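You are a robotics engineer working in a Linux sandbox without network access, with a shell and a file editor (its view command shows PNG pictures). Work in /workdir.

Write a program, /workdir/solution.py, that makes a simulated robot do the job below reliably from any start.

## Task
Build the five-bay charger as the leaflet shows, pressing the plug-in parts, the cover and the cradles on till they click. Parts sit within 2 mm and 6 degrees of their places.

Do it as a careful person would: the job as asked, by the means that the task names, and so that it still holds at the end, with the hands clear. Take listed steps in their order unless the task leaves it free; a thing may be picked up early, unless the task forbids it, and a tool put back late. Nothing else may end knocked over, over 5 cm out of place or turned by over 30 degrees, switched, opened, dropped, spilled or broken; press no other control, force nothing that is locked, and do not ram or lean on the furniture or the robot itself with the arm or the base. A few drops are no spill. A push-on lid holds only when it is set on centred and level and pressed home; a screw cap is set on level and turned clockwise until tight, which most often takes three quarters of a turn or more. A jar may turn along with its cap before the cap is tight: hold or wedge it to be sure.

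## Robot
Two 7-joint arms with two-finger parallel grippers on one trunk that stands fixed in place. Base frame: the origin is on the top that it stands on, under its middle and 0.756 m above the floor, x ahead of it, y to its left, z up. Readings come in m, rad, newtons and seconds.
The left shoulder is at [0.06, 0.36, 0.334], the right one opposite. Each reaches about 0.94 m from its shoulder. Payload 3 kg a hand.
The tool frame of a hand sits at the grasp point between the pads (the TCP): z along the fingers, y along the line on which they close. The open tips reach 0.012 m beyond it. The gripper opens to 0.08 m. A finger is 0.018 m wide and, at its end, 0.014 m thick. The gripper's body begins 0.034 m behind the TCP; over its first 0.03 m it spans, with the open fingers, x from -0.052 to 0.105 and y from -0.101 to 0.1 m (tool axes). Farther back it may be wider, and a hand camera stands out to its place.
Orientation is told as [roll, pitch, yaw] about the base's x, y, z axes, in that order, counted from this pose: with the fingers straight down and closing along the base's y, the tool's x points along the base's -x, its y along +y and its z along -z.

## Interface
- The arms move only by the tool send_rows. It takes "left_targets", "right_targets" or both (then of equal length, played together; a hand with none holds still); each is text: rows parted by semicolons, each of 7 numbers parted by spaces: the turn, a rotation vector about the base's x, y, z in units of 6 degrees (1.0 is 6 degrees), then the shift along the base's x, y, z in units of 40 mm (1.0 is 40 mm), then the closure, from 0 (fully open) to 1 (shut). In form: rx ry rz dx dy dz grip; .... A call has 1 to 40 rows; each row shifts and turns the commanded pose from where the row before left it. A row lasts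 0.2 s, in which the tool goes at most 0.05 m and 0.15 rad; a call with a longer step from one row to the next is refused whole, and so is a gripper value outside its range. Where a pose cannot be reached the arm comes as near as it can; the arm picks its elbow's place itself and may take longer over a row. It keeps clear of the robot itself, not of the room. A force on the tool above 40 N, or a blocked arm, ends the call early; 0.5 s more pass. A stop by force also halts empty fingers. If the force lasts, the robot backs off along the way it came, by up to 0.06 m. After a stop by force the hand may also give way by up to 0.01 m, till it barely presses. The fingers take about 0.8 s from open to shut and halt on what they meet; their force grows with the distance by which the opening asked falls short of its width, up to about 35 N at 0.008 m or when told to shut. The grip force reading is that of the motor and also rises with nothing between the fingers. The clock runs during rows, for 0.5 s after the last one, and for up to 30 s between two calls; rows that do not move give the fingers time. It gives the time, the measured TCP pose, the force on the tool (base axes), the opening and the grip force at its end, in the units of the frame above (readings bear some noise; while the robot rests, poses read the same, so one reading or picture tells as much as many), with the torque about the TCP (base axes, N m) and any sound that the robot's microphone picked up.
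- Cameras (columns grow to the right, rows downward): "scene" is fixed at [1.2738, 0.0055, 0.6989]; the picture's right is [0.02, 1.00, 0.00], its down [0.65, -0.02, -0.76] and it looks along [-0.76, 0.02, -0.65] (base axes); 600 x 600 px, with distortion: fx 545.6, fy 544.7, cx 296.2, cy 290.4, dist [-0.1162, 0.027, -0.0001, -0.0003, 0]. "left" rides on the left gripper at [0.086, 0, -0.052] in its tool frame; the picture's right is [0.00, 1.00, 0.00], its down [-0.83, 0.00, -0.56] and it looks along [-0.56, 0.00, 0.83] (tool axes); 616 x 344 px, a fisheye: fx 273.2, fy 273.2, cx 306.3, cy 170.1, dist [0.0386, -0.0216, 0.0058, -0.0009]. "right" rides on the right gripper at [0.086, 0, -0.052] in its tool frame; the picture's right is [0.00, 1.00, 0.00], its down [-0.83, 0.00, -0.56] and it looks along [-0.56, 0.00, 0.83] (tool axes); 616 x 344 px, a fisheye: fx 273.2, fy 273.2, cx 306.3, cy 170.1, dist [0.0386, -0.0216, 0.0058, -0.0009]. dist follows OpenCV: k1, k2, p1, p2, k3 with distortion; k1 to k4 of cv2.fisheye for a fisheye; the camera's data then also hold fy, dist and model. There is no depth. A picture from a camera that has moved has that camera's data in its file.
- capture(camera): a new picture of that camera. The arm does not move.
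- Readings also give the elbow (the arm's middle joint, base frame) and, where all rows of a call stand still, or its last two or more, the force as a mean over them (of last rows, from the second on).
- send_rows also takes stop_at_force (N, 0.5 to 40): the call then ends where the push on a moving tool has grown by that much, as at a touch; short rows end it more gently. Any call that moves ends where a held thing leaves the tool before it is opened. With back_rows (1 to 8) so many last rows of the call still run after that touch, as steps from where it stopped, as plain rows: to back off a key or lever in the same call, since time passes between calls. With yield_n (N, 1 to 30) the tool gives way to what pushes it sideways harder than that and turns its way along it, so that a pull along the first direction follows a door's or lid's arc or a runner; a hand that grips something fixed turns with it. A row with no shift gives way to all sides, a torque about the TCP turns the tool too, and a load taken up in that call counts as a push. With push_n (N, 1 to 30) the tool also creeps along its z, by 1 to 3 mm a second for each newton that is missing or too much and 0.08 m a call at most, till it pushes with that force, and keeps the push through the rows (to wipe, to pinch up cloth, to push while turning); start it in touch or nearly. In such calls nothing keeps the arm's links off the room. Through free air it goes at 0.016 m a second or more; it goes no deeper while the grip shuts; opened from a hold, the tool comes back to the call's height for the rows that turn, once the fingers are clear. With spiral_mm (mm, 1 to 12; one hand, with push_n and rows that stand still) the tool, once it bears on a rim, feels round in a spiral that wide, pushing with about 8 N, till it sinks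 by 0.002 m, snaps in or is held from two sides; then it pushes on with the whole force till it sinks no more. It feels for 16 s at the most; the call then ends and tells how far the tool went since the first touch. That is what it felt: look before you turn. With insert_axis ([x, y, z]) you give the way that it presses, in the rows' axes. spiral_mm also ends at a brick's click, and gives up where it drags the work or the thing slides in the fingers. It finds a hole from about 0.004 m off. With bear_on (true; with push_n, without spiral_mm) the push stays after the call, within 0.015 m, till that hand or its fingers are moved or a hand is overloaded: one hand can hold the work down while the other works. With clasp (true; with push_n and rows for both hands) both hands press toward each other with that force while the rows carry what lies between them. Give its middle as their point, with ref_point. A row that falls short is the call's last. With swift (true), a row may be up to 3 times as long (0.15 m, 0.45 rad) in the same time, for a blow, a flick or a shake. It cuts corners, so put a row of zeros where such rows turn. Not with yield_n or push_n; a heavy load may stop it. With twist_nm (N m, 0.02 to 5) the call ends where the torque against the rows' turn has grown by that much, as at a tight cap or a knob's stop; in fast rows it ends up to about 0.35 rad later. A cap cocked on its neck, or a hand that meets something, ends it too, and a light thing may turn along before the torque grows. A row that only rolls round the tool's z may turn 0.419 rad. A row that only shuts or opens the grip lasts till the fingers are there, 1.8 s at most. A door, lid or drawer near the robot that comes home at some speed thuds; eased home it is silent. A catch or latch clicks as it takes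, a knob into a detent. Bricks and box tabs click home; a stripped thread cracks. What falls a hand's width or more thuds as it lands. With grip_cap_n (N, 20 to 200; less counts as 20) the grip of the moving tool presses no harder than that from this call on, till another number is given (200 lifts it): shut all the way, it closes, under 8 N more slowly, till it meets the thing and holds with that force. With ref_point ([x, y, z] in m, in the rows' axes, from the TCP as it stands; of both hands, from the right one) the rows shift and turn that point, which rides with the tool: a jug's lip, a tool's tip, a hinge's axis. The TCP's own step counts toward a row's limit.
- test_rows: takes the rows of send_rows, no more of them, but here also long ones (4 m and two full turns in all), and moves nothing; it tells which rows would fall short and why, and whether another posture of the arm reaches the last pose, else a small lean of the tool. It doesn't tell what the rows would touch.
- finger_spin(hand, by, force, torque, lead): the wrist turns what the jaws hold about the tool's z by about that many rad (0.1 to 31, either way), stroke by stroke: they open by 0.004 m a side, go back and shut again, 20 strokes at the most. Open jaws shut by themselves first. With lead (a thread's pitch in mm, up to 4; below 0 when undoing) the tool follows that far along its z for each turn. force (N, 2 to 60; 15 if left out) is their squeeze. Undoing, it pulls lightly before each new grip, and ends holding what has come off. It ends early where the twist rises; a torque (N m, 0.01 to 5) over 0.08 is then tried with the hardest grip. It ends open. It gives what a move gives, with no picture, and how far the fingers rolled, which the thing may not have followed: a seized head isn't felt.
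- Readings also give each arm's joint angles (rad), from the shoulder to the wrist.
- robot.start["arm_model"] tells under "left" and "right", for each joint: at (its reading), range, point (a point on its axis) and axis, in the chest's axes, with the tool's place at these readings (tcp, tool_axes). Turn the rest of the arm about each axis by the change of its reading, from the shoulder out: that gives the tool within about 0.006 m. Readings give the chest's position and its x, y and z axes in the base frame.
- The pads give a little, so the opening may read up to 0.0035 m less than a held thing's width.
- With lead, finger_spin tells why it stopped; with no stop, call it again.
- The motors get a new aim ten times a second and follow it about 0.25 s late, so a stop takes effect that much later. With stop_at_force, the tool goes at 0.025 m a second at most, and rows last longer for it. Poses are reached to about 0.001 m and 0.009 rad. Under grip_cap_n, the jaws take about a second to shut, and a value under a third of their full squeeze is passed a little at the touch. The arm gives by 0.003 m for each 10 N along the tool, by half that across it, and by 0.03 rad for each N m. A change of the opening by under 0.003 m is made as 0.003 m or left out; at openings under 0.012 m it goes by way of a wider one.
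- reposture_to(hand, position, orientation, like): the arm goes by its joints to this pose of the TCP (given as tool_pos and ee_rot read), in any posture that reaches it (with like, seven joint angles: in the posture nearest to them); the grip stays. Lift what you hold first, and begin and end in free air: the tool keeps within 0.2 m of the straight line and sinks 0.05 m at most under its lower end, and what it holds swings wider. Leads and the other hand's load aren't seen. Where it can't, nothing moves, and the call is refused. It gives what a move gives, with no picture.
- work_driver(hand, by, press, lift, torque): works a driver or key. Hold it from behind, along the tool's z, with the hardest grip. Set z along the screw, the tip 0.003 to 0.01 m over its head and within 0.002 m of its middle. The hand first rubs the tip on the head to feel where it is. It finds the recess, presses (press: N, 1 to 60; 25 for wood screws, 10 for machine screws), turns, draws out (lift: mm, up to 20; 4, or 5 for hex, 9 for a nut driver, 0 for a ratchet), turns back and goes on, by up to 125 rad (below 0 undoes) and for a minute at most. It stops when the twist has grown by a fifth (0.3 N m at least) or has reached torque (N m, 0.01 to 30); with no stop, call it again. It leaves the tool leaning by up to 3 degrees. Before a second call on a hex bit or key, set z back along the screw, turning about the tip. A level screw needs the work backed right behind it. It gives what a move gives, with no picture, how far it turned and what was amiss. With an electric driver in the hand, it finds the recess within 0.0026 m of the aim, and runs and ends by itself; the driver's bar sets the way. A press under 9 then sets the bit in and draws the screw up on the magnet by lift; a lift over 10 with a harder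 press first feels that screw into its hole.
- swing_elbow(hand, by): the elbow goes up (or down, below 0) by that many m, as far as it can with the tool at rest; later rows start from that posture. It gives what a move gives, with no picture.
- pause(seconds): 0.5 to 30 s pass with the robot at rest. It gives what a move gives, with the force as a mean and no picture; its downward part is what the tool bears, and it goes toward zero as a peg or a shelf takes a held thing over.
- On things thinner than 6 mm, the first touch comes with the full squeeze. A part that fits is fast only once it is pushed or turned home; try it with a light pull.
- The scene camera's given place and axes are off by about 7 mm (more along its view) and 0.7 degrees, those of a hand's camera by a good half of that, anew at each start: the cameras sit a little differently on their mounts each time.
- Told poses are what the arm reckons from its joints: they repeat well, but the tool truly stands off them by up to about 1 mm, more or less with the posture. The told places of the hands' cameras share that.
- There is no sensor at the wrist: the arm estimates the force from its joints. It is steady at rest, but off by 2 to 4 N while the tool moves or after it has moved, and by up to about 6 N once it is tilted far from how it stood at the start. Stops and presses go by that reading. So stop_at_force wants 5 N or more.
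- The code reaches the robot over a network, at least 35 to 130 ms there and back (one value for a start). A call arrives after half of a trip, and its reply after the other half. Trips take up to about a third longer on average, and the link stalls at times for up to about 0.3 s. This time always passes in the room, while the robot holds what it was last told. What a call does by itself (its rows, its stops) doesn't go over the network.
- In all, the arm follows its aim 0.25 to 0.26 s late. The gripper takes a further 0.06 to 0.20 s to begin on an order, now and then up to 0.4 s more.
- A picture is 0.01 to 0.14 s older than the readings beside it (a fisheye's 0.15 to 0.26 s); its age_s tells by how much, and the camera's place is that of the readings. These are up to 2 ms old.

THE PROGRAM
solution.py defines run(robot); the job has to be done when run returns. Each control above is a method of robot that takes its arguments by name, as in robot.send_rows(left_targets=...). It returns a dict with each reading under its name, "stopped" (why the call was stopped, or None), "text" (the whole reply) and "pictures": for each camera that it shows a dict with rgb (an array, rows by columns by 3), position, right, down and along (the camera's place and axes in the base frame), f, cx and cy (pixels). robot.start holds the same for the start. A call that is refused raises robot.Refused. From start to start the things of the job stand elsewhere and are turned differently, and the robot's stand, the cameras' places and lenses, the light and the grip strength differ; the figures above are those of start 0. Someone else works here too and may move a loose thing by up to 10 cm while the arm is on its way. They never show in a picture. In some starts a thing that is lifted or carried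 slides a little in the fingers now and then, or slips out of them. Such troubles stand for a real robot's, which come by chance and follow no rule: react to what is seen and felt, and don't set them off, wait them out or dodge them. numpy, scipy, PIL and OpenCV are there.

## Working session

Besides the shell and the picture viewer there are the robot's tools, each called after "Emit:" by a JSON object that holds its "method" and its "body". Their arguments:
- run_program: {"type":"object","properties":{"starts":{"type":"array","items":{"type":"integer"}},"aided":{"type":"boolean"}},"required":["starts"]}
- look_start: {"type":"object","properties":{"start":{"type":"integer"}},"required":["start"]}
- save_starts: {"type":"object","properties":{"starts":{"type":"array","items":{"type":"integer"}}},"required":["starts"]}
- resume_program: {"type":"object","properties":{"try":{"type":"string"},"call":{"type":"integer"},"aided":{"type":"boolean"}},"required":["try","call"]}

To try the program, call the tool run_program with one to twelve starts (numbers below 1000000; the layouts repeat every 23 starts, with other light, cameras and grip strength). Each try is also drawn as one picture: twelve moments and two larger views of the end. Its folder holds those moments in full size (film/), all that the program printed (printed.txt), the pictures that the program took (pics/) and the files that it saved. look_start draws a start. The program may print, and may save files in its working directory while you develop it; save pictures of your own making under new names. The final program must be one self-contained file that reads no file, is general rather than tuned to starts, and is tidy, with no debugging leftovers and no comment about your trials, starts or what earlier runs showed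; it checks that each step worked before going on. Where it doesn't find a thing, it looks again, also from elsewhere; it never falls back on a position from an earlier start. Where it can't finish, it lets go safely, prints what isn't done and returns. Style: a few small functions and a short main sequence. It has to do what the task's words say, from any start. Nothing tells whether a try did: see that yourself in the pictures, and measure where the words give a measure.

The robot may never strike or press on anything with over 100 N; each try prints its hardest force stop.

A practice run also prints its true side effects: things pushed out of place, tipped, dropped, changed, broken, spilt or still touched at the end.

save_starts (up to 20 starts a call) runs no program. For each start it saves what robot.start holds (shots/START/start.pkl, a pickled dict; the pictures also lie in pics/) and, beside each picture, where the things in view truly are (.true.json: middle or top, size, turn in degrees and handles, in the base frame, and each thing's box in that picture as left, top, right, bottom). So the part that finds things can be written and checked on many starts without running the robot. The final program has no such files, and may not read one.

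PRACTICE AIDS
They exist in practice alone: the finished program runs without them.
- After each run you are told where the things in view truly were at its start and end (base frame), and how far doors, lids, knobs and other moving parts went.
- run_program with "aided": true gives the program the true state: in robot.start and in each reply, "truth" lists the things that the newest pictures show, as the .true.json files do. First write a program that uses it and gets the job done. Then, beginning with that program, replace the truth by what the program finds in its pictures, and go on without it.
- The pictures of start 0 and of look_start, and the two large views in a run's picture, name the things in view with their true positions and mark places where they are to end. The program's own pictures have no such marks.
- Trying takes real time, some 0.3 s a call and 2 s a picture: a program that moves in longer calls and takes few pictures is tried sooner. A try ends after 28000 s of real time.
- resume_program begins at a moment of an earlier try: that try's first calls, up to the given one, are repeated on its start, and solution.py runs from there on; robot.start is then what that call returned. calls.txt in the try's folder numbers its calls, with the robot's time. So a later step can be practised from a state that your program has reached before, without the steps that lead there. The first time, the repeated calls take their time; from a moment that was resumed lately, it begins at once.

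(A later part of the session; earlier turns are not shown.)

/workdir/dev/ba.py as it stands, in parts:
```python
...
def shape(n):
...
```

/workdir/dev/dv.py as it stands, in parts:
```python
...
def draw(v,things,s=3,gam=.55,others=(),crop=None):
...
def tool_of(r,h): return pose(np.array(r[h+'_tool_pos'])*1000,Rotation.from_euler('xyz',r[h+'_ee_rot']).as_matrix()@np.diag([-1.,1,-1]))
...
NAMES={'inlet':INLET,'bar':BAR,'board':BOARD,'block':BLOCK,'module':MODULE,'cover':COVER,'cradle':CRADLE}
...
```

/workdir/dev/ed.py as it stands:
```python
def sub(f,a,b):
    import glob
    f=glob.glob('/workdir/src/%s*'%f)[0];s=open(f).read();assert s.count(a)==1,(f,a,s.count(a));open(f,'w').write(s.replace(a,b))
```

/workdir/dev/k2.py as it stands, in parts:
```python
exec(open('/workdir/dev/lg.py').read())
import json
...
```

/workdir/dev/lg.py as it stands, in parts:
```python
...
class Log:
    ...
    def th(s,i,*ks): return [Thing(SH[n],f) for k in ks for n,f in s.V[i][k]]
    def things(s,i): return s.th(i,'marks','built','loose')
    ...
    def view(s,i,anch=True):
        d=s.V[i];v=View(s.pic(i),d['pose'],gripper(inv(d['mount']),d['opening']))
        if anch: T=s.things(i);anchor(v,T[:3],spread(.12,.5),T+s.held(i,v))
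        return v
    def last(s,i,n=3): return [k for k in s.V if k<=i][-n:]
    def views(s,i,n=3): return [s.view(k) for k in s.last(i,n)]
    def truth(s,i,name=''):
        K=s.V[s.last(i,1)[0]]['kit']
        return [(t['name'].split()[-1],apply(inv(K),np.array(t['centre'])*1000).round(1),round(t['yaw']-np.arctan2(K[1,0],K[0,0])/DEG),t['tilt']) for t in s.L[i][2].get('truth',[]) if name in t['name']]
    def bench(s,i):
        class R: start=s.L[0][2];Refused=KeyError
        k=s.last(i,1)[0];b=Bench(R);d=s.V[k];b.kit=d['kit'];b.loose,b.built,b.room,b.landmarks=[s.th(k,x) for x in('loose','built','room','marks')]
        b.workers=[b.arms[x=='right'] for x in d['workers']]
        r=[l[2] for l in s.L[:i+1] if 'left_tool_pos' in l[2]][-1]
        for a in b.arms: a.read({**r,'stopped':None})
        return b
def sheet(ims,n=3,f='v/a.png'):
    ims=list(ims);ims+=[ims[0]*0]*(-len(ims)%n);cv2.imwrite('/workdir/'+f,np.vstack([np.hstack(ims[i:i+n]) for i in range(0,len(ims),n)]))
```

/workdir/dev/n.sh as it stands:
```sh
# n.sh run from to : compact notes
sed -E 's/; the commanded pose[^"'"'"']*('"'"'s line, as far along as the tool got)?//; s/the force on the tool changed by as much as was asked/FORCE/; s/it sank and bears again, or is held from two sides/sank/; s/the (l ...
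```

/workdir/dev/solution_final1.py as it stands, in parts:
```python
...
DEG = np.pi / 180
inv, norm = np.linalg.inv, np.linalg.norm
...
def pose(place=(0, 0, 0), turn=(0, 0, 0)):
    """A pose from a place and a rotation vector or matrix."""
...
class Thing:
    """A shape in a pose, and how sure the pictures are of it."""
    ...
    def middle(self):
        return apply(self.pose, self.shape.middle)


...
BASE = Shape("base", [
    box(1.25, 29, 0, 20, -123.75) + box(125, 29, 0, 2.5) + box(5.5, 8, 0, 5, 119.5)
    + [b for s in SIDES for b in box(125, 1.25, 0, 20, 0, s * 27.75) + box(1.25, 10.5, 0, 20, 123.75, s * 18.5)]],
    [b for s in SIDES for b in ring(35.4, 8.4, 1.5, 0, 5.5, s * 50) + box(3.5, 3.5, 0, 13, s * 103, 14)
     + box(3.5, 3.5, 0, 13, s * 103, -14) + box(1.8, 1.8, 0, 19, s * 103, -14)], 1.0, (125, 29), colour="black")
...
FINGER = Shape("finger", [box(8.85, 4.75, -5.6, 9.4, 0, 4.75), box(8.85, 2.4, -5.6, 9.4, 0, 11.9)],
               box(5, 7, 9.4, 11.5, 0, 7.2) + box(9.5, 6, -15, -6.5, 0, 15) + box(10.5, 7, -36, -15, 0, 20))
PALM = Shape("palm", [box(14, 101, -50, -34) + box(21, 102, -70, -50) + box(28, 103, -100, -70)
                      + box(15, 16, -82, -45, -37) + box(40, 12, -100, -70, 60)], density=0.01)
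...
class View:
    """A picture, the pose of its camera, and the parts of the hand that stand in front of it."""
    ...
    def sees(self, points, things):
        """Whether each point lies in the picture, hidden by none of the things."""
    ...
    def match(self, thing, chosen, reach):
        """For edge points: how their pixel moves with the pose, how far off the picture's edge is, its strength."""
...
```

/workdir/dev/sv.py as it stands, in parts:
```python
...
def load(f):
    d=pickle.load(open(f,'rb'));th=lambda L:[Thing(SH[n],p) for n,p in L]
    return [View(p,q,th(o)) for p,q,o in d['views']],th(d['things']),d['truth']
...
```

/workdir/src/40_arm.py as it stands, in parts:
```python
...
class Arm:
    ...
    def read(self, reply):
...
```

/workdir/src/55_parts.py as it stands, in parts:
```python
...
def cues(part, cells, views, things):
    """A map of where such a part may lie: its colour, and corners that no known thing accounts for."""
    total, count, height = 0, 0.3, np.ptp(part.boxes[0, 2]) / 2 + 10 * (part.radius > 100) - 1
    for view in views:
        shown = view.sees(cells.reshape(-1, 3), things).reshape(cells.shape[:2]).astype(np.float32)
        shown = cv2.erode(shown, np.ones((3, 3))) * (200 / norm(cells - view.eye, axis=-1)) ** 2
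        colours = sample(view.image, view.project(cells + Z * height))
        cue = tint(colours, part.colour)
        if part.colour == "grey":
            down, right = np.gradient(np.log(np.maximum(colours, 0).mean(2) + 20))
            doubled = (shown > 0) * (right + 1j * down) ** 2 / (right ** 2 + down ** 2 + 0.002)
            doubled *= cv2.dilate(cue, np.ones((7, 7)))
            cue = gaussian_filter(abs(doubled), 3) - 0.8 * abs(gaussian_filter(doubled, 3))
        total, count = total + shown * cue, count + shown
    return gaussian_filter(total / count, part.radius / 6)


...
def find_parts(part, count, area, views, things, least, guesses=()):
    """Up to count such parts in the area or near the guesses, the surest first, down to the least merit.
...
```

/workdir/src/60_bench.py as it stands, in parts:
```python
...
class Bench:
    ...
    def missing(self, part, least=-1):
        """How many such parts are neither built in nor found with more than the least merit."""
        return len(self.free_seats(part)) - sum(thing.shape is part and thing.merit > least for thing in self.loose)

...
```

Emit:
{"method": "run_program", "body": {"starts": [1,2,4,7,10,11], "aided": true}}

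```text
start 1: the program ran to its end; ended at 1919 s after 1153 calls; force stops 0; side effects: none; picture: runs/046_start1/film.png
truly, at the start (base frame, m): power inlet middle [0.489, 0.076, 0.009], turned 60.0 degrees; ballast bar middle [0.366, 0.093, 0.007], turned 146.0 degrees; ballast bar middle [0.715, 0.38, 0.007], turned 107.0 degrees; charger circuit board middle [0.587, 0.172, 0.014], turned 33.0 degrees; contact block middle [0.838, 0.12, -0.001], turned 80.0 degrees; contact block middle [0.867, 0.163, 0.008], turned 57.0 degrees; contact block middle [0.822, 0.384, 0.008], turned -46.0 degrees; contact block middle [0.711, 0.266, 0.008], turned 85.0 degrees; contact block middle [0.844, 0.253, 0.008], turned -112.0 degrees; controller module middle [0.865, 0.338, 0.009], turned 51.0 degrees; charger cover middle [0.532, 0.235, 0.016], turned 33.0 degrees; charger cradle middle [0.556, -0.043, 0.017], turned -68.0 degrees; charger cradle middle [0.443, -0.061, 0.017], turned 33.0 degrees; charger cradle middle [0.384, -0.172, 0.011], turned 100.0 degrees; charger cradle middle [0.457, 0.041, 0.017], turned 33.0 degrees; charger cradle middle [0.278, 0.036, 0.017], turned 1.0 degrees
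truly, at the end (base frame, m): power inlet middle [0.739, 0.16, 0.014], turned 33.0 degrees; charger circuit board middle [0.638, 0.094, 0.02], turned 33.0 degrees; contact block middle [0.674, 0.124, 0.031], turned 33.0 degrees; contact block middle [0.712, 0.149, 0.031], turned 33.0 degrees; contact block middle [0.596, 0.074, 0.031], turned 33.0 degrees; contact block middle [0.558, 0.049, 0.031], turned -147.0 degrees; contact block middle [0.635, 0.099, 0.031], turned 33.0 degrees; controller module middle [0.625, 0.072, 0.026], turned 32.0 degrees; charger cover middle [0.611, 0.117, 0.027], turned 44.0 degrees; charger cradle middle [0.556, -0.043, 0.017], turned -68.0 degrees; charger cradle middle [0.443, -0.061, 0.017], turned 33.0 degrees; charger cradle middle [0.384, -0.172, 0.011], turned 99.0 degrees; charger cradle middle [0.457, 0.041, 0.017], turned 33.0 degrees; charger cradle middle [0.278, 0.036, 0.017], turned 1.0 degrees
Setback: the power inlet no longer lies where it was.
Setback: the contact block slipped out of the fingers.
Setback: the contact block slipped out of the fingers.
Setback: the cover slipped out of the fingers.
Setback: no loose cover is to be seen.
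Setback: no loose cover is to be seen.
Setback: test cut short.
Setback: test cut short.
Setback: test cut short.
Setback: test cut short.
Setback: test cut short.
Setback: test cut short.
Stopped, as a cover could not be built in. Not built in: 1 cover, 5 cradle.

start 2: the program ran to its end; ended at 1585 s after 926 calls; force stops 0; side effects: none; picture: runs/046_start2/film.png
truly, at the start (base frame, m): power inlet middle [0.319, -0.054, 0.014], turned -104.0 degrees; ballast bar middle [0.304, 0.062, 0.012], turned 149.0 degrees; ballast bar middle [0.614, 0.405, 0.012], turned 112.0 degrees; charger circuit board middle [0.511, 0.169, 0.019], turned 51.0 degrees; contact block middle [0.818, 0.252, 0.004], turned 78.0 degrees; contact block middle [0.734, 0.218, 0.013], turned -156.0 degrees; contact block middle [0.754, 0.373, 0.014], turned -98.0 degrees; contact block middle [0.796, 0.158, 0.004], turned -106.0 degrees; contact block middle [0.77, 0.255, 0.013], turned 41.0 degrees; controller module middle [0.734, 0.421, 0.014], turned -72.0 degrees; charger cover middle [0.421, 0.207, 0.021], turned -125.0 degrees; charger cradle middle [0.546, -0.036, 0.022], turned -38.0 degrees; charger cradle middle [0.446, -0.097, 0.022], turned 51.0 degrees; charger cradle middle [0.46, -0.181, 0.018], turned 69.0 degrees; charger cradle middle [0.269, 0.003, 0.022], turned -42.0 degrees; charger cradle middle [0.401, -0.018, 0.022], turned -138.0 degrees
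truly, at the end (base frame, m): power inlet middle [0.66, 0.206, 0.019], turned 51.0 degrees; ballast bar middle [0.638, 0.169, 0.022], turned 64.0 degrees; ballast bar middle [0.552, 0.072, 0.015], turned 51.0 degrees; charger circuit board middle [0.511, 0.169, 0.019], turned 51.0 degrees; contact block middle [0.818, 0.252, 0.004], turned 78.0 degrees; contact block middle [0.734, 0.218, 0.013], turned -156.0 degrees; contact block middle [0.754, 0.372, 0.014], turned -98.0 degrees; contact block middle [0.796, 0.158, 0.004], turned -106.0 degrees; contact block middle [0.771, 0.255, 0.013], turned 41.0 degrees; controller module middle [0.734, 0.421, 0.014], turned -72.0 degrees; charger cover middle [0.421, 0.207, 0.021], turned -125.0 degrees; charger cradle middle [0.546, -0.036, 0.022], turned -38.0 degrees; charger cradle middle [0.446, -0.097, 0.022], turned 51.0 degrees; charger cradle middle [0.46, -0.181, 0.018], turned 69.0 degrees; charger cradle middle [0.269, 0.003, 0.022], turned -42.0 degrees; charger cradle middle [0.401, -0.018, 0.022], turned -138.0 degrees
Setback: the ballast bar slipped out of the fingers.
Setback: the ballast bar does not go into its seat.
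Setback: the fingers missed the ballast bar.
Setback: no loose ballast bar is to be seen.
Setback: the fingers missed the ballast bar.
Setback: the fingers missed the ballast bar.
Setback: there is no way to grip the ballast bar.
Setback: there is no way to grip the ballast bar.
Setback: there is no way to grip the ballast bar.
Setback: there is no way to grip the ballast bar.
Setback: the fingers missed the ballast bar.
Setback: no loose ballast bar is to be seen.
Stopped, as a ballast bar could not be built in. Not built in: 1 ballast bar, 1 circuit board, 1 controller module, 5 contact block, 1 cover, 5 cradle.

start 4: the program ran to its end; ended at 1701 s after 1105 calls; force stops 0; side effects: none; picture: runs/046_start4/film.png
truly, at the start (base frame, m): power inlet middle [0.305, 0.038, 0.015], turned -147.0 degrees; ballast bar middle [0.355, 0.086, 0.013], turned -161.0 degrees; ballast bar middle [0.682, 0.407, 0.013], turned -73.0 degrees; charger circuit board middle [0.56, 0.217, 0.02], turned 52.0 degrees; contact block middle [0.844, 0.238, 0.005], turned -14.0 degrees; contact block middle [0.821, 0.267, 0.01], turned -150.0 degrees; contact block middle [0.776, 0.508, 0.006], turned -51.0 degrees; contact block middle [0.661, 0.362, 0.014], turned 35.0 degrees; contact block middle [0.721, 0.35, 0.014], turned 48.0 degrees; controller module middle [0.841, 0.362, 0.015], turned 175.0 degrees; charger cover middle [0.494, 0.268, 0.021], turned 52.0 degrees; charger cradle middle [0.671, 0.102, 0.022], turned 133.0 degrees; charger cradle middle [0.554, -0.028, 0.022], turned 132.0 degrees; charger cradle middle [0.413, -0.062, 0.022], turned -108.0 degrees; charger cradle middle [0.479, 0.072, 0.022], turned 124.0 degrees; charger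 cradle middle [0.469, -0.136, 0.022], turned -50.0 degrees
truly, at the end (base frame, m): power inlet middle [0.709, 0.254, 0.02], turned 52.0 degrees; contact block middle [0.63, 0.162, 0.036], turned 51.0 degrees; contact block middle [0.601, 0.126, 0.036], turned 52.0 degrees; contact block middle [0.573, 0.09, 0.036], turned -129.0 degrees; charger cover middle [0.635, 0.159, 0.033], turned 52.0 degrees; charger cradle middle [0.691, 0.231, 0.053], turned 52.0 degrees; charger cradle middle [0.578, 0.087, 0.053], turned 51.0 degrees; charger cradle middle [0.635, 0.159, 0.053], turned 52.0 degrees; charger cradle middle [0.663, 0.195, 0.053], turned 52.0 degrees; charger cradle middle [0.606, 0.123, 0.053], turned 52.0 degrees
Setback: the power inlet slipped out of the fingers.
Setback: the power inlet slipped out of the fingers.
Setback: the ballast bar no longer lies where it was.
Setback: the circuit board slipped out of the fingers.
Setback: the contact block slipped out of the fingers.
Setback: the fingers met something beside the contact block.
Setback: the cover slipped out of the fingers.
Setback: the cradle slipped out of the fingers.
Setback: the cradle slipped out of the fingers.
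The charger is built.

start 7: the program ran to its end; ended at 812 s after 455 calls; force stops 0; side effects: none; picture: runs/046_start7/film.png
truly, at the start (base frame, m): power inlet middle [0.46, 0.02, 0.006], turned 19.0 degrees; ballast bar middle [0.407, 0.105, 0.004], turned 22.0 degrees; ballast bar middle [0.727, 0.329, 0.004], turned 74.0 degrees; charger circuit board middle [0.605, 0.159, 0.011], turned 36.0 degrees; contact block middle [0.911, 0.174, 0.005], turned 40.0 degrees; contact block middle [0.727, 0.238, 0.005], turned -76.0 degrees; contact block middle [0.905, 0.277, 0.005], turned 8.0 degrees; contact block middle [0.778, 0.169, 0.005], turned -153.0 degrees; contact block middle [0.849, 0.233, 0.005], turned -19.0 degrees; controller module middle [0.84, 0.327, 0.006], turned 128.0 degrees; charger cover middle [0.556, 0.227, 0.013], turned 36.0 degrees; charger cradle middle [0.541, -0.062, 0.014], turned -31.0 degrees; charger cradle middle [0.409, -0.181, 0.01], turned -156.0 degrees; charger cradle middle [0.408, -0.042, 0.014], turned 89.0 degrees; charger cradle middle [0.641, -0.044, 0.009], turned 112.0 degrees; charger cradle middle [0.316, 0.069, 0.014], turned 66.0 degrees
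truly, at the end (base frame, m): power inlet middle [0.757, 0.154, 0.011], turned 36.0 degrees; ballast bar middle [0.698, 0.133, 0.009], turned -144.0 degrees; ballast bar middle [0.718, 0.125, 0.013], turned 36.0 degrees; charger circuit board middle [0.605, 0.159, 0.011], turned 36.0 degrees; contact block middle [0.911, 0.174, 0.005], turned 40.0 degrees; contact block middle [0.727, 0.238, 0.005], turned -76.0 degrees; contact block middle [0.905, 0.277, 0.005], turned 8.0 degrees; contact block middle [0.778, 0.169, 0.005], turned -153.0 degrees; contact block middle [0.849, 0.233, 0.005], turned -19.0 degrees; controller module middle [0.84, 0.327, 0.006], turned 128.0 degrees; charger cover middle [0.556, 0.227, 0.013], turned 36.0 degrees; charger cradle middle [0.541, -0.062, 0.014], turned -31.0 degrees; charger cradle middle [0.409, -0.181, 0.01], turned -156.0 degrees; charger cradle middle [0.408, -0.042, 0.014], turned 89.0 degrees; charger cradle middle [0.641, -0.044, 0.009], turned 112.0 degrees; charger cradle middle [0.316, 0.069, 0.014], turned 66.0 degrees
Setback: the ballast bar slipped out of the fingers.
Setback: the fingers missed the ballast bar.
Setback: the ballast bar slipped out of the fingers.
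Setback: the fingers missed the ballast bar.
Setback: there is no way to grip the ballast bar.
Setback: there is no way to grip the ballast bar.
Setback: there is no way to grip the ballast bar.
Setback: there is no way to grip the ballast bar.
Setback: there is no way to grip the ballast bar.
Stopped, as a ballast bar could not be built in. Not built in: 2 ballast bar, 1 circuit board, 1 controller module, 5 contact block, 1 cover, 5 cradle.

start 10: the program ran to its end; ended at 1696 s after 965 calls; force stops 0; side effects: none; picture: runs/046_start10/film.png
truly, at the start (base frame, m): power inlet middle [0.568, 0.046, 0.006], turned 144.0 degrees; ballast bar middle [0.298, 0.187, 0.013], turned 55.0 degrees; ballast bar middle [0.632, 0.394, 0.013], turned -48.0 degrees; charger circuit board middle [0.53, 0.247, 0.02], turned 40.0 degrees; contact block middle [0.821, 0.317, 0.014], turned -39.0 degrees; contact block middle [0.807, 0.289, 0.014], turned -29.0 degrees; contact block middle [0.807, 0.408, 0.014], turned -142.0 degrees; contact block middle [0.764, 0.187, 0.005], turned 35.0 degrees; contact block middle [0.766, 0.329, 0.014], turned 114.0 degrees; controller module middle [0.678, 0.496, 0.015], turned 163.0 degrees; charger cover middle [0.477, 0.312, 0.022], turned 40.0 degrees; charger cradle middle [0.466, 0.043, 0.022], turned 40.0 degrees; charger cradle middle [0.433, -0.035, 0.022], turned -157.0 degrees; charger cradle middle [0.257, 0.072, 0.022], turned -14.0 degrees; charger cradle middle [0.422, 0.127, 0.022], turned -84.0 degrees; charger cradle middle [0.364, 0.06, 0.022], turned 40.0 degrees
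truly, at the end (base frame, m): power inlet middle [0.684, 0.253, 0.02], turned 40.0 degrees; charger circuit board middle [0.591, 0.177, 0.026], turned 40.0 degrees; contact block middle [0.516, 0.123, 0.037], turned -140.0 degrees; contact block middle [0.622, 0.211, 0.037], turned -140.0 degrees; contact block middle [0.587, 0.182, 0.037], turned 39.0 degrees; contact block middle [0.515, 0.087, 0.028], turned -140.0 degrees; contact block middle [0.658, 0.24, 0.037], turned 40.0 degrees; controller module middle [0.58, 0.154, 0.031], turned -140.0 degrees; charger cover middle [0.477, 0.312, 0.022], turned 40.0 degrees; charger cradle middle [0.466, 0.043, 0.022], turned 40.0 degrees; charger cradle middle [0.433, -0.035, 0.022], turned -157.0 degrees; charger cradle middle [0.257, 0.072, 0.022], turned -14.0 degrees; charger cradle middle [0.422, 0.127, 0.022], turned -84.0 degrees; charger cradle middle [0.364, 0.06, 0.022], turned 40.0 degrees
Setback: the circuit board slipped out of the fingers.
Setback: the circuit board slipped out of the fingers.
Setback: the contact block slipped out of the fingers.
Setback: the fingers missed the contact block.
Setback: the contact block slipped out of the fingers.
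Setback: the fingers missed the contact block.
Setback: the fingers missed the contact block.
Setback: the contact block slipped out of the fingers.
Setback: there is no way to grip the contact block.
Setback: there is no way to grip the contact block.
Setback: there is no way to grip the contact block.
Setback: there is no way to grip the contact block.
Setback: there is no way to grip the contact block.
Setback: there is no way to grip the contact block.
Setback: there is no way to grip the contact block.
Setback: there is no way to grip the contact block.
Setback: there is no way to grip the contact block.
Setback: there is no way to grip the contact block.
Setback: there is no way to grip the contact block.
Setback: there is no way to grip the contact block.
Setback: there is no way to grip the contact block.
Stopped, as a contact block could not be built in. Not built in: 1 contact block, 1 cover, 5 cradle.

start 11: the program ran to its end; ended at 1521 s after 867 calls; force stops 0; side effects: none; picture: runs/046_start11/film.png
truly, at the start (base frame, m): power inlet middle [0.343, 0.067, 0.01], turned -132.0 degrees; ballast bar middle [0.336, 0.13, 0.008], turned 69.0 degrees; ballast bar middle [0.669, 0.442, 0.008], turned -46.0 degrees; charger circuit board middle [0.557, 0.226, 0.015], turned 49.0 degrees; contact block middle [0.795, 0.222, 0.0], turned 105.0 degrees; contact block middle [0.724, 0.296, 0.009], turned -161.0 degrees; contact block middle [0.83, 0.423, 0.009], turned -168.0 degrees; contact block middle [0.811, 0.29, 0.009], turned -13.0 degrees; contact block middle [0.664, 0.317, 0.009], turned 69.0 degrees; controller module middle [0.682, 0.511, 0.01], turned -174.0 degrees; charger cover middle [0.493, 0.281,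 0.016], turned 49.0 degrees; charger cradle middle [0.547, -0.014, 0.017], turned -130.0 degrees; charger cradle middle [0.469, 0.075, 0.017], turned -100.0 degrees; charger cradle middle [0.372, -0.054, 0.017], turned -139.0 degrees; charger cradle middle [0.332, 0.01, 0.017], turned -161.0 degrees; charger cradle middle [0.422, 0.014, 0.017], turned 49.0 degrees
truly, at the end (base frame, m): power inlet middle [0.708, 0.256, 0.015], turned 49.0 degrees; charger circuit board middle [0.628, 0.165, 0.02], turned 49.0 degrees; contact block middle [0.795, 0.222, 0.0], turned 105.0 degrees; contact block middle [0.724, 0.296, 0.009], turned -161.0 degrees; contact block middle [0.83, 0.422, 0.009], turned -168.0 degrees; contact block middle [0.811, 0.29, 0.009], turned -13.0 degrees; contact block middle [0.664, 0.317, 0.009], turned 69.0 degrees; controller module middle [0.617, 0.119, 0.022], turned 49.0 degrees; charger cover middle [0.493, 0.281, 0.016], turned 49.0 degrees; charger cradle middle [0.547, -0.014, 0.017], turned -130.0 degrees; charger cradle middle [0.469, 0.075, 0.017], turned -100.0 degrees; charger cradle middle [0.372, -0.054, 0.017], turned -139.0 degrees; charger cradle middle [0.332, 0.01, 0.017], turned -161.0 degrees; charger cradle middle [0.422, 0.014, 0.017], turned 49.0 degrees
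Setback: the controller module slipped out of the fingers.
Setback: the fingers missed the controller module.
Setback: the controller module no longer lies where it was.
Setback: the controller module no longer lies where it was.
Setback: the fingers missed the controller module.
Setback: the fingers missed the controller module.
Setback: the controller module no longer lies where it was.
Setback: the fingers missed the controller module.
Setback: the fingers missed the controller module.
Stopped, as a controller module could not be built in. Not built in: 1 controller module, 5 contact block, 1 cover, 5 cradle.
```

```bash
cd /workdir; for d in runs/0{16,22,27,28,35,36,37,42,45}_*; do [ -f $d/notes.txt ] && grep -A8 'TROUBLE.*slipped' $d/notes.txt | awk '/slipped/{f=1} f&&/inspect.*array/{print; f=0}' | sed -E 's/.*inspect ([a-z ]*)\[.* (130|16) \(array\(\[([^]]*)\].*/\1 \3/' ; done | tr -s ' ' | tr '\n' ';'; echo; for s in 2 7 10 11; do echo == $s; bash dev/n.sh 046_start$s 0 5000 150 | grep -A400 DROP | grep "DROP\|plan\|gripped\|TROUBLE\|inspect" | tac | awk '/DROP/{n++} {print} n>=1&&/DROP/{exit}' | tac | head -14; done
```

```text
circuit board -0.5, 95. , 12.3;contact block 289.5, 10.7, 6. ;contact block 201.6, 84.2, 6. ;cover 31.3, 171.9, 14.1;cradle 35.9, -53.4, 14.5;contact block 257.7, -47.2, 6. ;contact block 233.2, 7.7, 6. ;contact block 314.3, 39.5, 6. ;contact block 314.6, 39.5, 6. ;circuit board 0.2, 94. , 11.9;cradle 12.3, 27.2, 62.1;ballast bar -49.3, 20.9, 7.4;cradle -109.6, 62.1, 15.6;power inlet -241.6, 15.9, 7.2;contact block 186.7, 4. , 7. ;contact block 187.3, 171.6, 7. ;contact block 193.3, 179.2, 6. ;cradle -247.9, -23.4, 14.4;contact block 264.7, 13.2, 6. ;contact block 266.4, 22.6, 6. ;ballast bar -195.4, 112.1, 5.2;contact block 313.5, 141.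 , 6. ;contact block -199.1, 188. , 5.9;cover 2. , 175.7, 14.3;
== 2
[129] DROP ballast bar [27.53 8.83 .]
[133] TROUBLE the ballast bar slipped out of the fingers
[140] inspect ballast bar [78.19 8.28 .] 130 ([38.2, 169 , 29.2], .45
[183] inspect ballast bar [-5.65 -43.01 5.02] 16
[189] inspect ballast bar [-5.65 -43.01 5.02] 130 ([-78.3, -65.8, 5.], .47
[231] inspect ballast bar [248.33 161.05 4.92] 16 ([247.9, 161.2, 5.1], .74
[231] plan 6.09 left 16.0 [0 0 -12.] twist 0 tilt [0, 0, 0] [50 0 2.5] [0 0 1.]
[237] gripped 16.0 15.4 [.88 .57 .44] [-.4 -.1 1.6]
[256] TROUBLE the ballast bar does not go into its seat
[277] inspect ballast bar [-330.33 190.27 5.] 16
[283] inspect ballast bar [-330.33 190.27 5.] 130 ([-196.2, 251.6, -4.], .45
[326] inspect ballast bar [24.98 217.69 32.43] 16 ([45.7, 214.1, 32.4], .41
[326] plan 17.37 left 70.0 [0 0 -14.] twist 0 tilt [50, 40, 30] [160.45 159.74 1.05] [-0 .17 .98]
[331] gripped 70.0 .0 [-.78 -.21 .41] [-.6 .8 1.1]
== 7
[168] DROP ballast bar [21.88 4.18 .]
[172] TROUBLE the ballast bar slipped out of the fingers
[179] inspect ballast bar [72.17 4.03 .] 130 ([60.2, 18.5, 10.6], .65 ([-4.3, -33.6, 28.], .57
[225] inspect ballast bar [23.22 182.67 29.54] 16 ([61.3, 147 , 32.6], .44
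[225] plan 19.64 left 70.0 [-3 0 -12.] twist 0 tilt [50, 40, 30] [200.26 179.55 1.05] [0 .17 .98]
[233] gripped 70.0 .0 [-.39 .43 -.16] [0 .1 .5]
[233] TROUBLE the fingers missed the ballast bar
[244] inspect ballast bar [61.3 147.01 32.61] 16
[250] inspect ballast bar [61.3 147.01 32.61] 130 ([69 , 187 , 29.5], .53
[295] inspect ballast bar [60.8 16.9 7.69] 16 ([71.2, -1.5, 10.6], .45
[295] TROUBLE there is no way to grip the ballast bar
[301] inspect ballast bar [71.18 -1.47 10.63] 16 ([70.6, -.8, 10.6], .53
[301] TROUBLE there is no way to grip the ballast bar
[307] inspect ballast bar [291.32 71.49 4.86] 16
== 10
[337] DROP block [-14.58 -9.53 .]
[341] TROUBLE the block slipped out of the fingers
[348] inspect block [-106.51 -14.32 .] 130 ([-112.4, -14.7, 20.], .66
[354] inspect block [-112.42 -14.67 20.02] 16 ([-112.6, -14.7, 20.3], .62
[354] plan 27.27 left 24.3 [-4.5 0 -12.] twist 0 tilt [24, 20, 10] [194.41 182.62 6.95] [.17 .98 .]
[368] gripped 24.3 14.8 [-.11 -.67 1.34] [-4.5 -1.1 3.2]
[368] TROUBLE the fingers missed the block
[380] inspect block [232.91 5.59 6.07] 16 ([232.7, 5.8, 6.1], .69
[380] plan 22.48 left 14.0 [0 0 -16.] twist 0 tilt [0, 0, 0] [196.92 185.33 6.] [0 1 .]
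[385] gripped 14.0 12.9 [-.04 .28 .08] [-1.8 -1 1.8]
[386] TROUBLE the block slipped out of the fingers
[395] inspect block [231.94 5.7 .] 130 ([233.5, 8.4, 6.], .64 ([239.6, -51.4, 5.9], .61 ([268.3, -39.5, 6.], .59 ([315.1, 39.4, 6.1], .62
[440] inspect block [239.51 -51.27 5.98] 16 ([239.3, -51.4, 6.], .66
[440] plan 9.98 left 14.0 [3 0 -14.] twist 0 tilt [50, 40, 40] [46 6 21.6] [0 0 1.]
== 11
[225] DROP module [-15.97 -11.63 .]
[229] TROUBLE the module slipped out of the fingers
[236] inspect module [-39.27 -22.38 .] 130 ([-4.9, -54.4, 6.9], .53
[278] inspect module [-34.65 -55.05 6.99] 16
[284] inspect module [-34.65 -55.05 6.99] 130 ([13.3, -65.2, 7.], .45
[326] inspect module [12.03 -56.49 6.11] 16
[368] inspect module [-224.39 218.29 7.] 16
[410] inspect module [-24.73 168.6 32.15] 16 ([-3.4, 161.9, 25.], .43
[410] plan 5.6 left 14.0 [1.5 0 -12.] twist 0 tilt [10, 10, 10] [-23 -11 21.6] [0 0 1.]
[418] gripped 14.0 .0 [.32 -.43 .64] [.7 -.8 1.1]
[418] TROUBLE the fingers missed the module
[427] inspect module [-3.43 161.89 25.] 16 ([2.9, 166.2, 25.], .5
[427] plan 5.82 left 14.0 [-1.5 0 -12.] twist 0 tilt [10, 10, 10] [-23 -11 21.6] [0 0 1.]
[433] TROUBLE the module no longer lies where it was
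```

```bash
cd /workdir && export OMP_NUM_THREADS=1 OPENBLAS_NUM_THREADS=1; cat > dev/d1.py <<'E'
exec(open('/workdir/dev/lg.py').read())
import re
ims=[]
for d in sorted(glob.glob('/workdir/runs/%s_*'%sys.argv[1])):
    L=Log(d.split('/')[-1]);N=open(d+'/notes.txt').read().split('\n')
    for n,l in enumerate(N):
        if 'DROP' in l:
            name=re.search(r'DROP ([a-z ]+) ',l)[1].split()[-1];i=int(re.match(r'\[(\d+)',[x for x in N[n:] if 'inspect' in x][0])[1])
            i0=int(re.match(r'\[(\d+)',l)[1]);k0=L.last(i0,1)[0];side=L.V[k0]['side'];at=(inv(L.V[k0]['kit'])@tool_of(L.L[i0+1][2],side))[:3,3]
            best=None
            for k in L.last(i,3):
                T=[t for t in L.truth(k,name) if all(norm(t[1]-b.middle)>5 for b in L.th(k,'built') if name in b.shape.name)]
                if T:
                    t=min(T,key=lambda t:norm(t[1]-at));v=L.view(k,False);sc=v.sees(t[1][None]+Z*8,[])[0]*1000-norm(v.eye-t[1])
                    if best is None or sc>best[0]: best=sc,t,v
            _,t,v=best;print(len(ims),d[-7:],i0,t,at.round())
            big=name in('cover','board');im=draw(v,[],1 if big else 3,crop=(t[1],125));cv2.putText(im,str(len(ims)),(3,20),0,.7,(0,0,255),2);ims.append(im)
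sheet(ims,6)
E
python3 dev/d1.py 046
```

```text
0 _start1 446 ('block', array([58.9, 68.8,  5.3]), 80, 90) [70. 33. 92.]
1 _start1 712 ('block', array([-112.5,   77.8,    5.3]), -83, 90) [-46.   3.  87.]
2 _start1 810 ('cover', array([-9.4, 34.2, 24.2]), 11, 29) [-16.  -4.  93.]
3 start10 188 ('board', array([13.9, 49.8,  7.5]), -1, 2) [15. 38. 82.]
4 start10 213 ('board', array([12.2, 47.4, 13.6]), 0, 31) [13. 49. 76.]
5 start10 337 ('block', array([-113.3,  -15.2,   19.6]), -171, 78) [-106.  -15.   93.]
6 start11 225 ('module', array([-39.1, -22. ,  19.6]), 0, 24) [-40. -22.  81.]
7 _start2 129 ('bar', array([ 75.3, -12.7,  14.3]), 15, 96) [78.  8. 62.]
8 _start4 88 ('inlet', array([124.2,  68.7,   6.9]), -30, 0) [119.  34.  75.]
9 _start4 116 ('inlet', array([148.8,  57.5,   7. ]), -6, 0) [149.  34.  85.]
10 _start4 269 ('board', array([24.6, 54.7,  7.9]), 0, 13) [25. 60. 80.]
11 _start4 467 ('block', array([46.1, 84.4,  5.7]), -178, 90) [47. -2. 95.]
12 _start4 750 ('cover', array([18.5, 41.6, 18.8]), -1, 25) [19. 47. 81.]
13 _start4 886 ('cradle', array([-67.9,  19.5,  49.6]), 0, 0) [-68.  19. 100.]
14 _start4 986 ('cradle', array([-1.8, 80.4,  8.9]), -2, 166) [-4. 23. 93.]
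15 _start7 121 ('bar', array([60.2, 16.1,  9.4]), -180, 21) [69. -5. 77.]
16 _start7 168 ('bar', array([71.4, -0.9, 13.3]), 0, 90) [72.  4. 63.]
```

View /workdir/v/a.png

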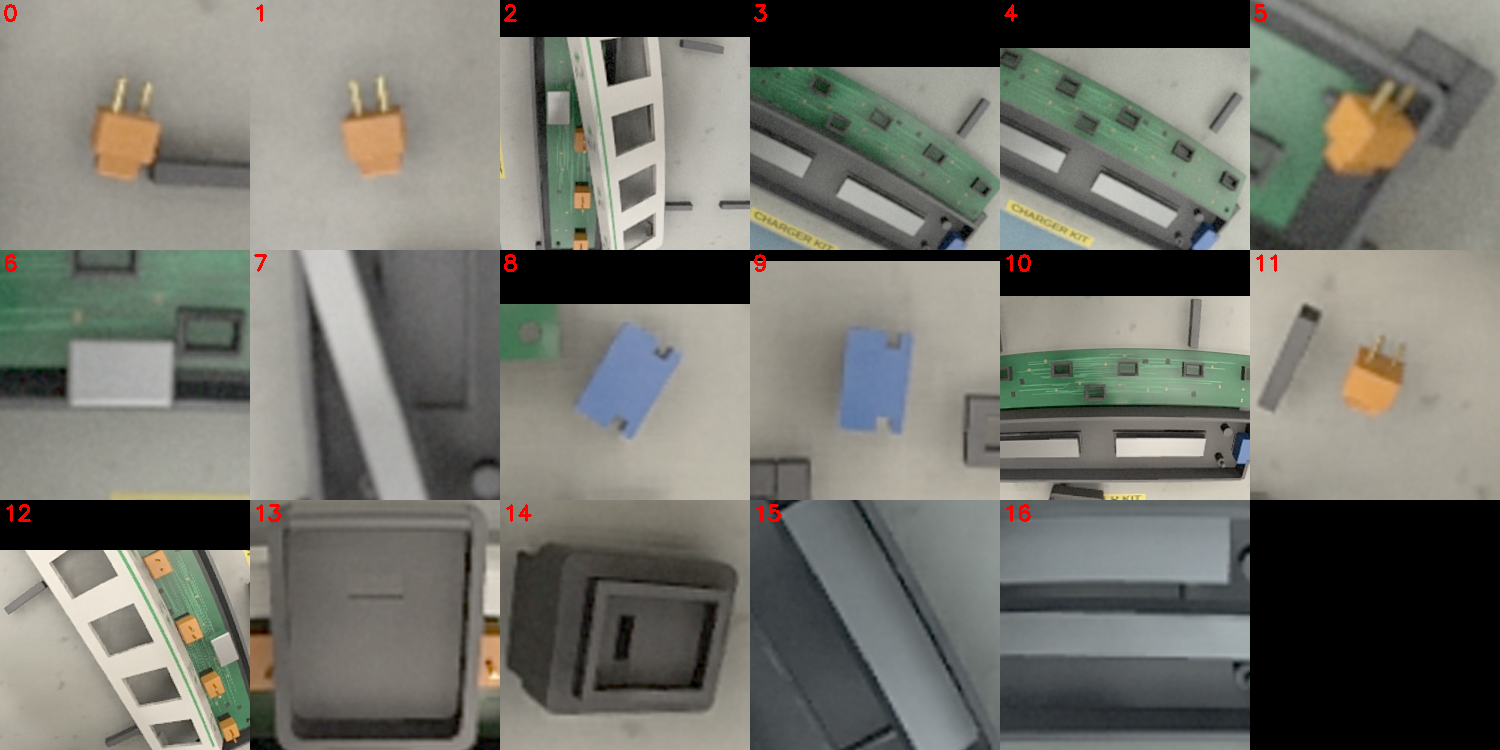

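```bash
cd /workdir && export OMP_NUM_THREADS=1 OPENBLAS_NUM_THREADS=1; cat > dev/d2.py <<'E'
# cache the first wide look after each drop: /tmp/drops/*.pkl
exec(open('/workdir/dev/lg.py').read())
import re,os
os.makedirs('/tmp/drops',exist_ok=True)
for d in sorted(glob.glob('/workdir/runs/%s_*'%sys.argv[1])):
    L=Log(d.split('/')[-1]);N=open(d+'/notes.txt').read().split('\n')
    for n,l in enumerate(N):
        if 'DROP' in l:
            name=re.search(r'DROP ([a-z ]+) ',l)[1].split()[-1];i=int(re.match(r'\[(\d+)',[x for x in N[n:] if 'inspect' in x][0])[1])
            i0=int(re.match(r'\[(\d+)',l)[1]);k0=L.last(i0,1)[0];side=L.V[k0]['side'];at=(inv(L.V[k0]['kit'])@tool_of(L.L[i0+1][2],side))[:3,3]
            T=[t for k in L.last(i,3) for t in L.truth(k,name) if all(norm(t[1]-b.middle)>5 for b in L.th(k,'built') if name in b.shape.name)]
            t=min(T,key=lambda t:norm(t[1]-at));b=L.bench(i)
            th=[x for x in b.things()+b.room[:1] if not(x in b.loose and x.shape is NAMES[name] and abs(x.middle-at)[:2].max()<=130)]
            b.loose=[x for x in b.loose if x in th]
            pickle.dump((name,t,at,b.missing(NAMES[name]),[(v.picture,v.pose,[(t.shape.name,t.pose) for t in v.own]) for v in L.views(i)],[(t.shape.name,t.pose) for t in th]),open('/tmp/drops/%s_%d_%s.pkl'%(d.split('/')[-1],i0,name),'wb'))
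E
python3 dev/d2.py 046; cat > dev/d3.py <<'E'
exec(open('/workdir/dev/lg.py').read())
SH.update(finger=FINGER,palm=PALM);verbose='-v' in sys.argv
_r=recognise;_c=cues
def cues(p,cells,*a):
    c=_c(p,cells,*a)
    if verbose: print(' cue',c.max().round(2),'at truth',c[norm((cells-T[1])[...,:2],axis=-1)<p.radius*.5].max().round(2))
    return c
def show(x): return '%.2f %s tilt %.0f'%(x.merit,x.middle.round(),np.arccos(np.clip(x.pose[2,2],-1,1))/DEG)
def recognise(part,spot,views,things,*a):
    t=time.time();r=_r(part,spot,views,things,*a)
    if verbose: print('  ',spot.round(),*a,show(r),round(time.time()-t,1))
    return r
for f in sorted(glob.glob('/tmp/drops/*')):
    if not any(a in f for a in sys.argv[1:]): continue
    name,T,at,n,vs,th=pickle.load(open(f,'rb'))
    vs=[View(p,f,[Thing(SH[n],q) for n,q in o]) for p,f,o in vs];th=[Thing(SH[n],f) for n,f in th]
    t=time.time();r=find_parts(NAMES[name],n,at[:2,None]+(-130,130),vs,th,.4)
    print(f[11:-4],T[1].round(),T[3],'OK' if any(norm(x.middle-T[1])<2.5 for x in r) else 'MISS',*map(show,r),'%.0fs'%(time.time()-t),flush=True)
E
(python3 dev/d3.py -v module t1_810 > /tmp/a1 & python3 dev/d3.py -v t2_129 t7_168 > /tmp/a2; wait); cat /tmp/a1 /tmp/a2
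```

```text
 cue 0.29 at truth 0.09
   [ 18. -62.   1.] False 0.48 [ 23. -52.   8.] tilt 41 0.3
   [ 30. -62.   1.] False 0.47 [ 26. -54.   7.] tilt 0 0.3
   [-36. -62.   1.] False 0.47 [-36. -55.   8.] tilt 41 0.3
   [  6. -62.   1.] False 0.49 [  9. -55.   8.] tilt 41 0.3
   [ 40. -58.   1.] False 0.42 [ 42. -52.   8.] tilt 41 0.3
   [-24. -62.   1.] False 0.45 [-20. -58.   6.] tilt 51 0.3
   [ -6. -62.   1.] False 0.48 [  1. -52.   8.] tilt 41 0.3
   [-46. -58.   1.] False 0.43 [-50. -52.   8.] tilt 41 0.3
   [ 14. -52.   1.] False 0.50 [  9. -55.   8.] tilt 41 0.3
   [-32. -52.   1.] False 0.47 [-36. -55.   8.] tilt 41 0.3
   [ 26. -52.   1.] False 0.46 [ 30. -52.   8.] tilt 41 0.3
046_start11_225_module [-39. -22.  20.] 24 MISS 0.50 [  9. -55.   8.] tilt 41 3s
 cue 0.14 at truth 0.14
   [44. 56.  1.] False 0.25 [32. 43. 32.] tilt 44 2.4
   [-48.  52.   1.] False 0.21 [-60.  28.  39.] tilt 51 1.8
   [114. 114.   1.] False 0.20 [148.  58.  25.] tilt 2 2.3
   [-38. -54.   1.] False 0.20 [25. -7. 50.] tilt 2 1.8
   [-146.    0.    1.] False 0.42 [-9. 34. 25.] tilt 30 1.6
   [-100.  126.    1.] False 0.19 [ 26. 244.  23.] tilt 1 1.6
   [ 54. -54.   1.] False 0.18 [42. -7. 31.] tilt 4 2.0
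   [-110. -108.   -8.] False -0.03 [  23. -111.    7.] tilt 3 1.7
   [   4. -134.   -8.] False 0.02 [  0. -97.  25.] tilt 2 1.8
046_start1_810_cover [-9. 34. 24.] 29 OK 0.42 [-9. 34. 25.] tilt 30 17s
 cue 0.17 at truth 0.1
   [ 20. -64.   1.] False 0.32 [  6. -67.   5.] tilt 0 0.5
   [ -6. -62.   1.] False 0.30 [ -7. -67.   5.] tilt 0 0.4
   [-32. -62.   1.] False 0.39 [-19. -35.  28.] tilt 90 0.3
   [ 46. -64.   1.] False 0.34 [ 78. -22.  28.] tilt 90 0.4
   [156. -38.   1.] False 0.31 [135. -18.  25.] tilt 0 0.4
   [96. 52.  1.] False 0.40 [84. 32. 16.] tilt 90 0.4
   [ 42. 138.   1.] False 0.45 [ 38. 169.  29.] tilt 0 0.4
   [  6. -84.  -8.] False 0.30 [ -7. -67.   5.] tilt 0 0.3
   [152. -64.   1.] False 0.31 [185. -69.   8.] tilt 90 0.4
   [94. 76. 10.] False 0.29 [123.  73.   5.] tilt 0 0.4
   [154. -12.   1.] False 0.33 [135. -18.  24.] tilt 0 0.4
046_start2_129_bar [ 76. -13.  15.] 96 MISS 0.45 [ 38. 169.  29.] tilt 0 5s
 cue 0.18 at truth 0.08
   [ 14. -60.   1.] False 0.57 [ -4. -34.  28.] tilt 90 0.5
   [-12. -60.   1.] False 0.46 [  3. -49.   8.] tilt 90 0.4
   [ 40. -62.   1.] False 0.33 [  8. -55.   5.] tilt 0 0.4
   [-38. -62.   1.] False 0.35 [ -2. -54.   5.] tilt 0 0.3
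   [122.  94.   1.] False 0.33 [118.  77.   5.] tilt 0 0.4
   [104. 110.  10.] False 0.28 [84. 79. 21.] tilt 0 0.4
   [154. -30.   1.] False 0.26 [169. -29.   5.] tilt 0 0.4
   [96. 50.  1.] False 0.61 [60. 16.  8.] tilt 0 0.4
   [-6. 48.  1.] False 0.23 [-4. 33. 25.] tilt 0 0.4
   [172.  12.   1.] False 0.33 [162.  19.  16.] tilt 90 0.4
   [-40. 124.   1.] False 0.23 [-41. 108.  24.] tilt 90 0.4
   [126.  68.   1.] False 0.30 [94. 35. 16.] tilt 90 0.5
046_start7_168_bar [71. -1. 13.] 90 MISS 0.61 [60. 16.  8.] tilt 0 0.57 [ -4. -34.  28.] tilt 90 5s
```

```bash
cd /workdir && export OMP_NUM_THREADS=1 OPENBLAS_NUM_THREADS=1; bash dev/n.sh 046_start1 810 1200 150 | head -12; python3 - <<'E'
exec(open('/workdir/dev/ed.py').read())
sub('55','''            down, right = np.gradient(np.log(np.maximum(colours, 0).mean(2) + 20))
''','''            bright, hollow = np.log(np.maximum(colours, 0).mean(2) + 20), (abs(cells) < BASE.high - 4)[..., :2].all(2)
            down, right = np.gradient(bright)
''')
sub('55','''            cue = gaussian_filter(abs(doubled), 3) - 0.8 * abs(gaussian_filter(doubled, 3))
''','''            cue *= hollow * np.clip(3 * (bright - np.median(np.r_[bright[hollow], 4])) - 0.6, 0, 1)
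            cue += gaussian_filter(abs(doubled), 3) - 0.8 * abs(gaussian_filter(doubled, 3))
''')
sub('55','''"""A map of where such a part may lie: its colour, and corners that no known thing accounts for."""''','''"""A map of where such a part may lie: its colour; if grey, stray corners, or a light patch in the dark base."""''')
E
(python3 dev/d3.py -v module t7_121 > /tmp/a1 & python3 dev/d3.py -v t2_129 t7_168 > /tmp/a2; wait); cat /tmp/a1 /tmp/a2 | grep -v "False 0.[0-4].*  [578]\.\] tilt"
```

```text
[810] DROP cover [-16.57 -3.43 .]
[814] TROUBLE the cover slipped out of the fingers
[821] inspect cover [-16.53 -3.03 .] 130 ([-9.3, 33.7, 25.3], .4
[867] inspect cover [-9.69 33.8 25.74] 16
[873] inspect cover [-9.69 33.8 25.74] 130 ([-9.9, 33.8, 25.5], .42
[981] TROUBLE no loose cover is to be seen
[987] inspect cover [-16.53 -3.03 .] 130 ([-10 , 33.7, 25.4], .48
[1029] inspect cover [-9.71 33.75 25.46] 16
[1035] inspect cover [-9.71 33.75 25.46] 130
[1149] TROUBLE no loose cover is to be seen
[1149] TROUBLE test cut short
[1149] TROUBLE test cut short
 cue 0.33 at truth 0.24
   [-24. -62.   1.] False 0.45 [-20. -58.   6.] tilt 51 0.3
   [76. 12. 16.] False 0.36 [82. 15. 23.] tilt 0 0.3
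   [76. 12. 16.] True 0.27 [81. 13. 28.] tilt 41 0.6
   [74. -0. 16.] False 0.31 [81.  9. 28.] tilt 51 0.3
   [ 14. -52.   1.] False 0.50 [  9. -55.   8.] tilt 41 0.3
046_start11_225_module [-39. -22.  20.] 24 MISS 0.50 [  9. -55.   8.] tilt 41 4s
 cue 0.37 at truth 0.37
   [77. 17.  4.] False 0.60 [61. 17. 10.] tilt 0 0.5
   [77. 17.  4.] True 0.68 [61. 16. 10.] tilt 24 2.3
046_start7_121_bar [60. 16.  9.] 21 OK 0.68 [61. 16. 10.] tilt 24 3s
 cue 0.28 at truth 0.28
   [ 76. -18.   4.] False 0.42 [ 77. -18.  25.] tilt 0 0.5
   [-32. -62.   1.] False 0.39 [-19. -35.  28.] tilt 90 0.4
   [98. -4.  4.] False 0.43 [ 77. -18.  25.] tilt 0 0.4
   [ 50. -20.   4.] False 0.55 [ 77. -14.  14.] tilt 90 0.4
   [ 46. -62.   1.] False 0.33 [ 78. -25.  28.] tilt 90 0.4
   [156. -38.   1.] False 0.30 [135. -18.  25.] tilt 0 0.4
   [96. 52.  1.] False 0.40 [84. 32. 16.] tilt 90 0.4
   [ 42. 138.   1.] False 0.45 [ 38. 169.  29.] tilt 0 0.4
   [ 64. -42.   1.] False 0.29 [ 78. -34.  25.] tilt 0 0.4
046_start2_129_bar [ 76. -13.  15.] 96 OK 0.55 [ 77. -14.  14.] tilt 90 5s
 cue 0.34 at truth 0.34
   [68. 14.  4.] False 0.48 [71. -1. 13.] tilt 90 0.5
   [68. 14.  4.] True 0.61 [60. 18. 11.] tilt 18 2.2
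   [ 14. -60.   1.] False 0.57 [ -4. -34.  28.] tilt 90 0.4
   [92.  2.  4.] False 0.50 [71. -2. 11.] tilt 90 0.4
   [92.  2.  4.] True 0.36 [71. -6. 18.] tilt 40 2.2
   [44.  2.  4.] False 0.39 [61. 17. 10.] tilt 90 0.4
   [ 70. -12.   4.] False 0.49 [71. -1. 13.] tilt 90 0.4
   [84. 34.  1.] False 0.48 [71. -1. 13.] tilt 90 0.4
   [52. 34.  1.] False 0.48 [71. -1. 13.] tilt 90 0.4
   [104. 110.  10.] False 0.28 [84. 79. 21.] tilt 0 0.4
046_start7_168_bar [71. -1. 13.] 90 MISS 0.61 [60. 18. 11.] tilt 18 0.57 [ -4. -34.  28.] tilt 90 9s
```

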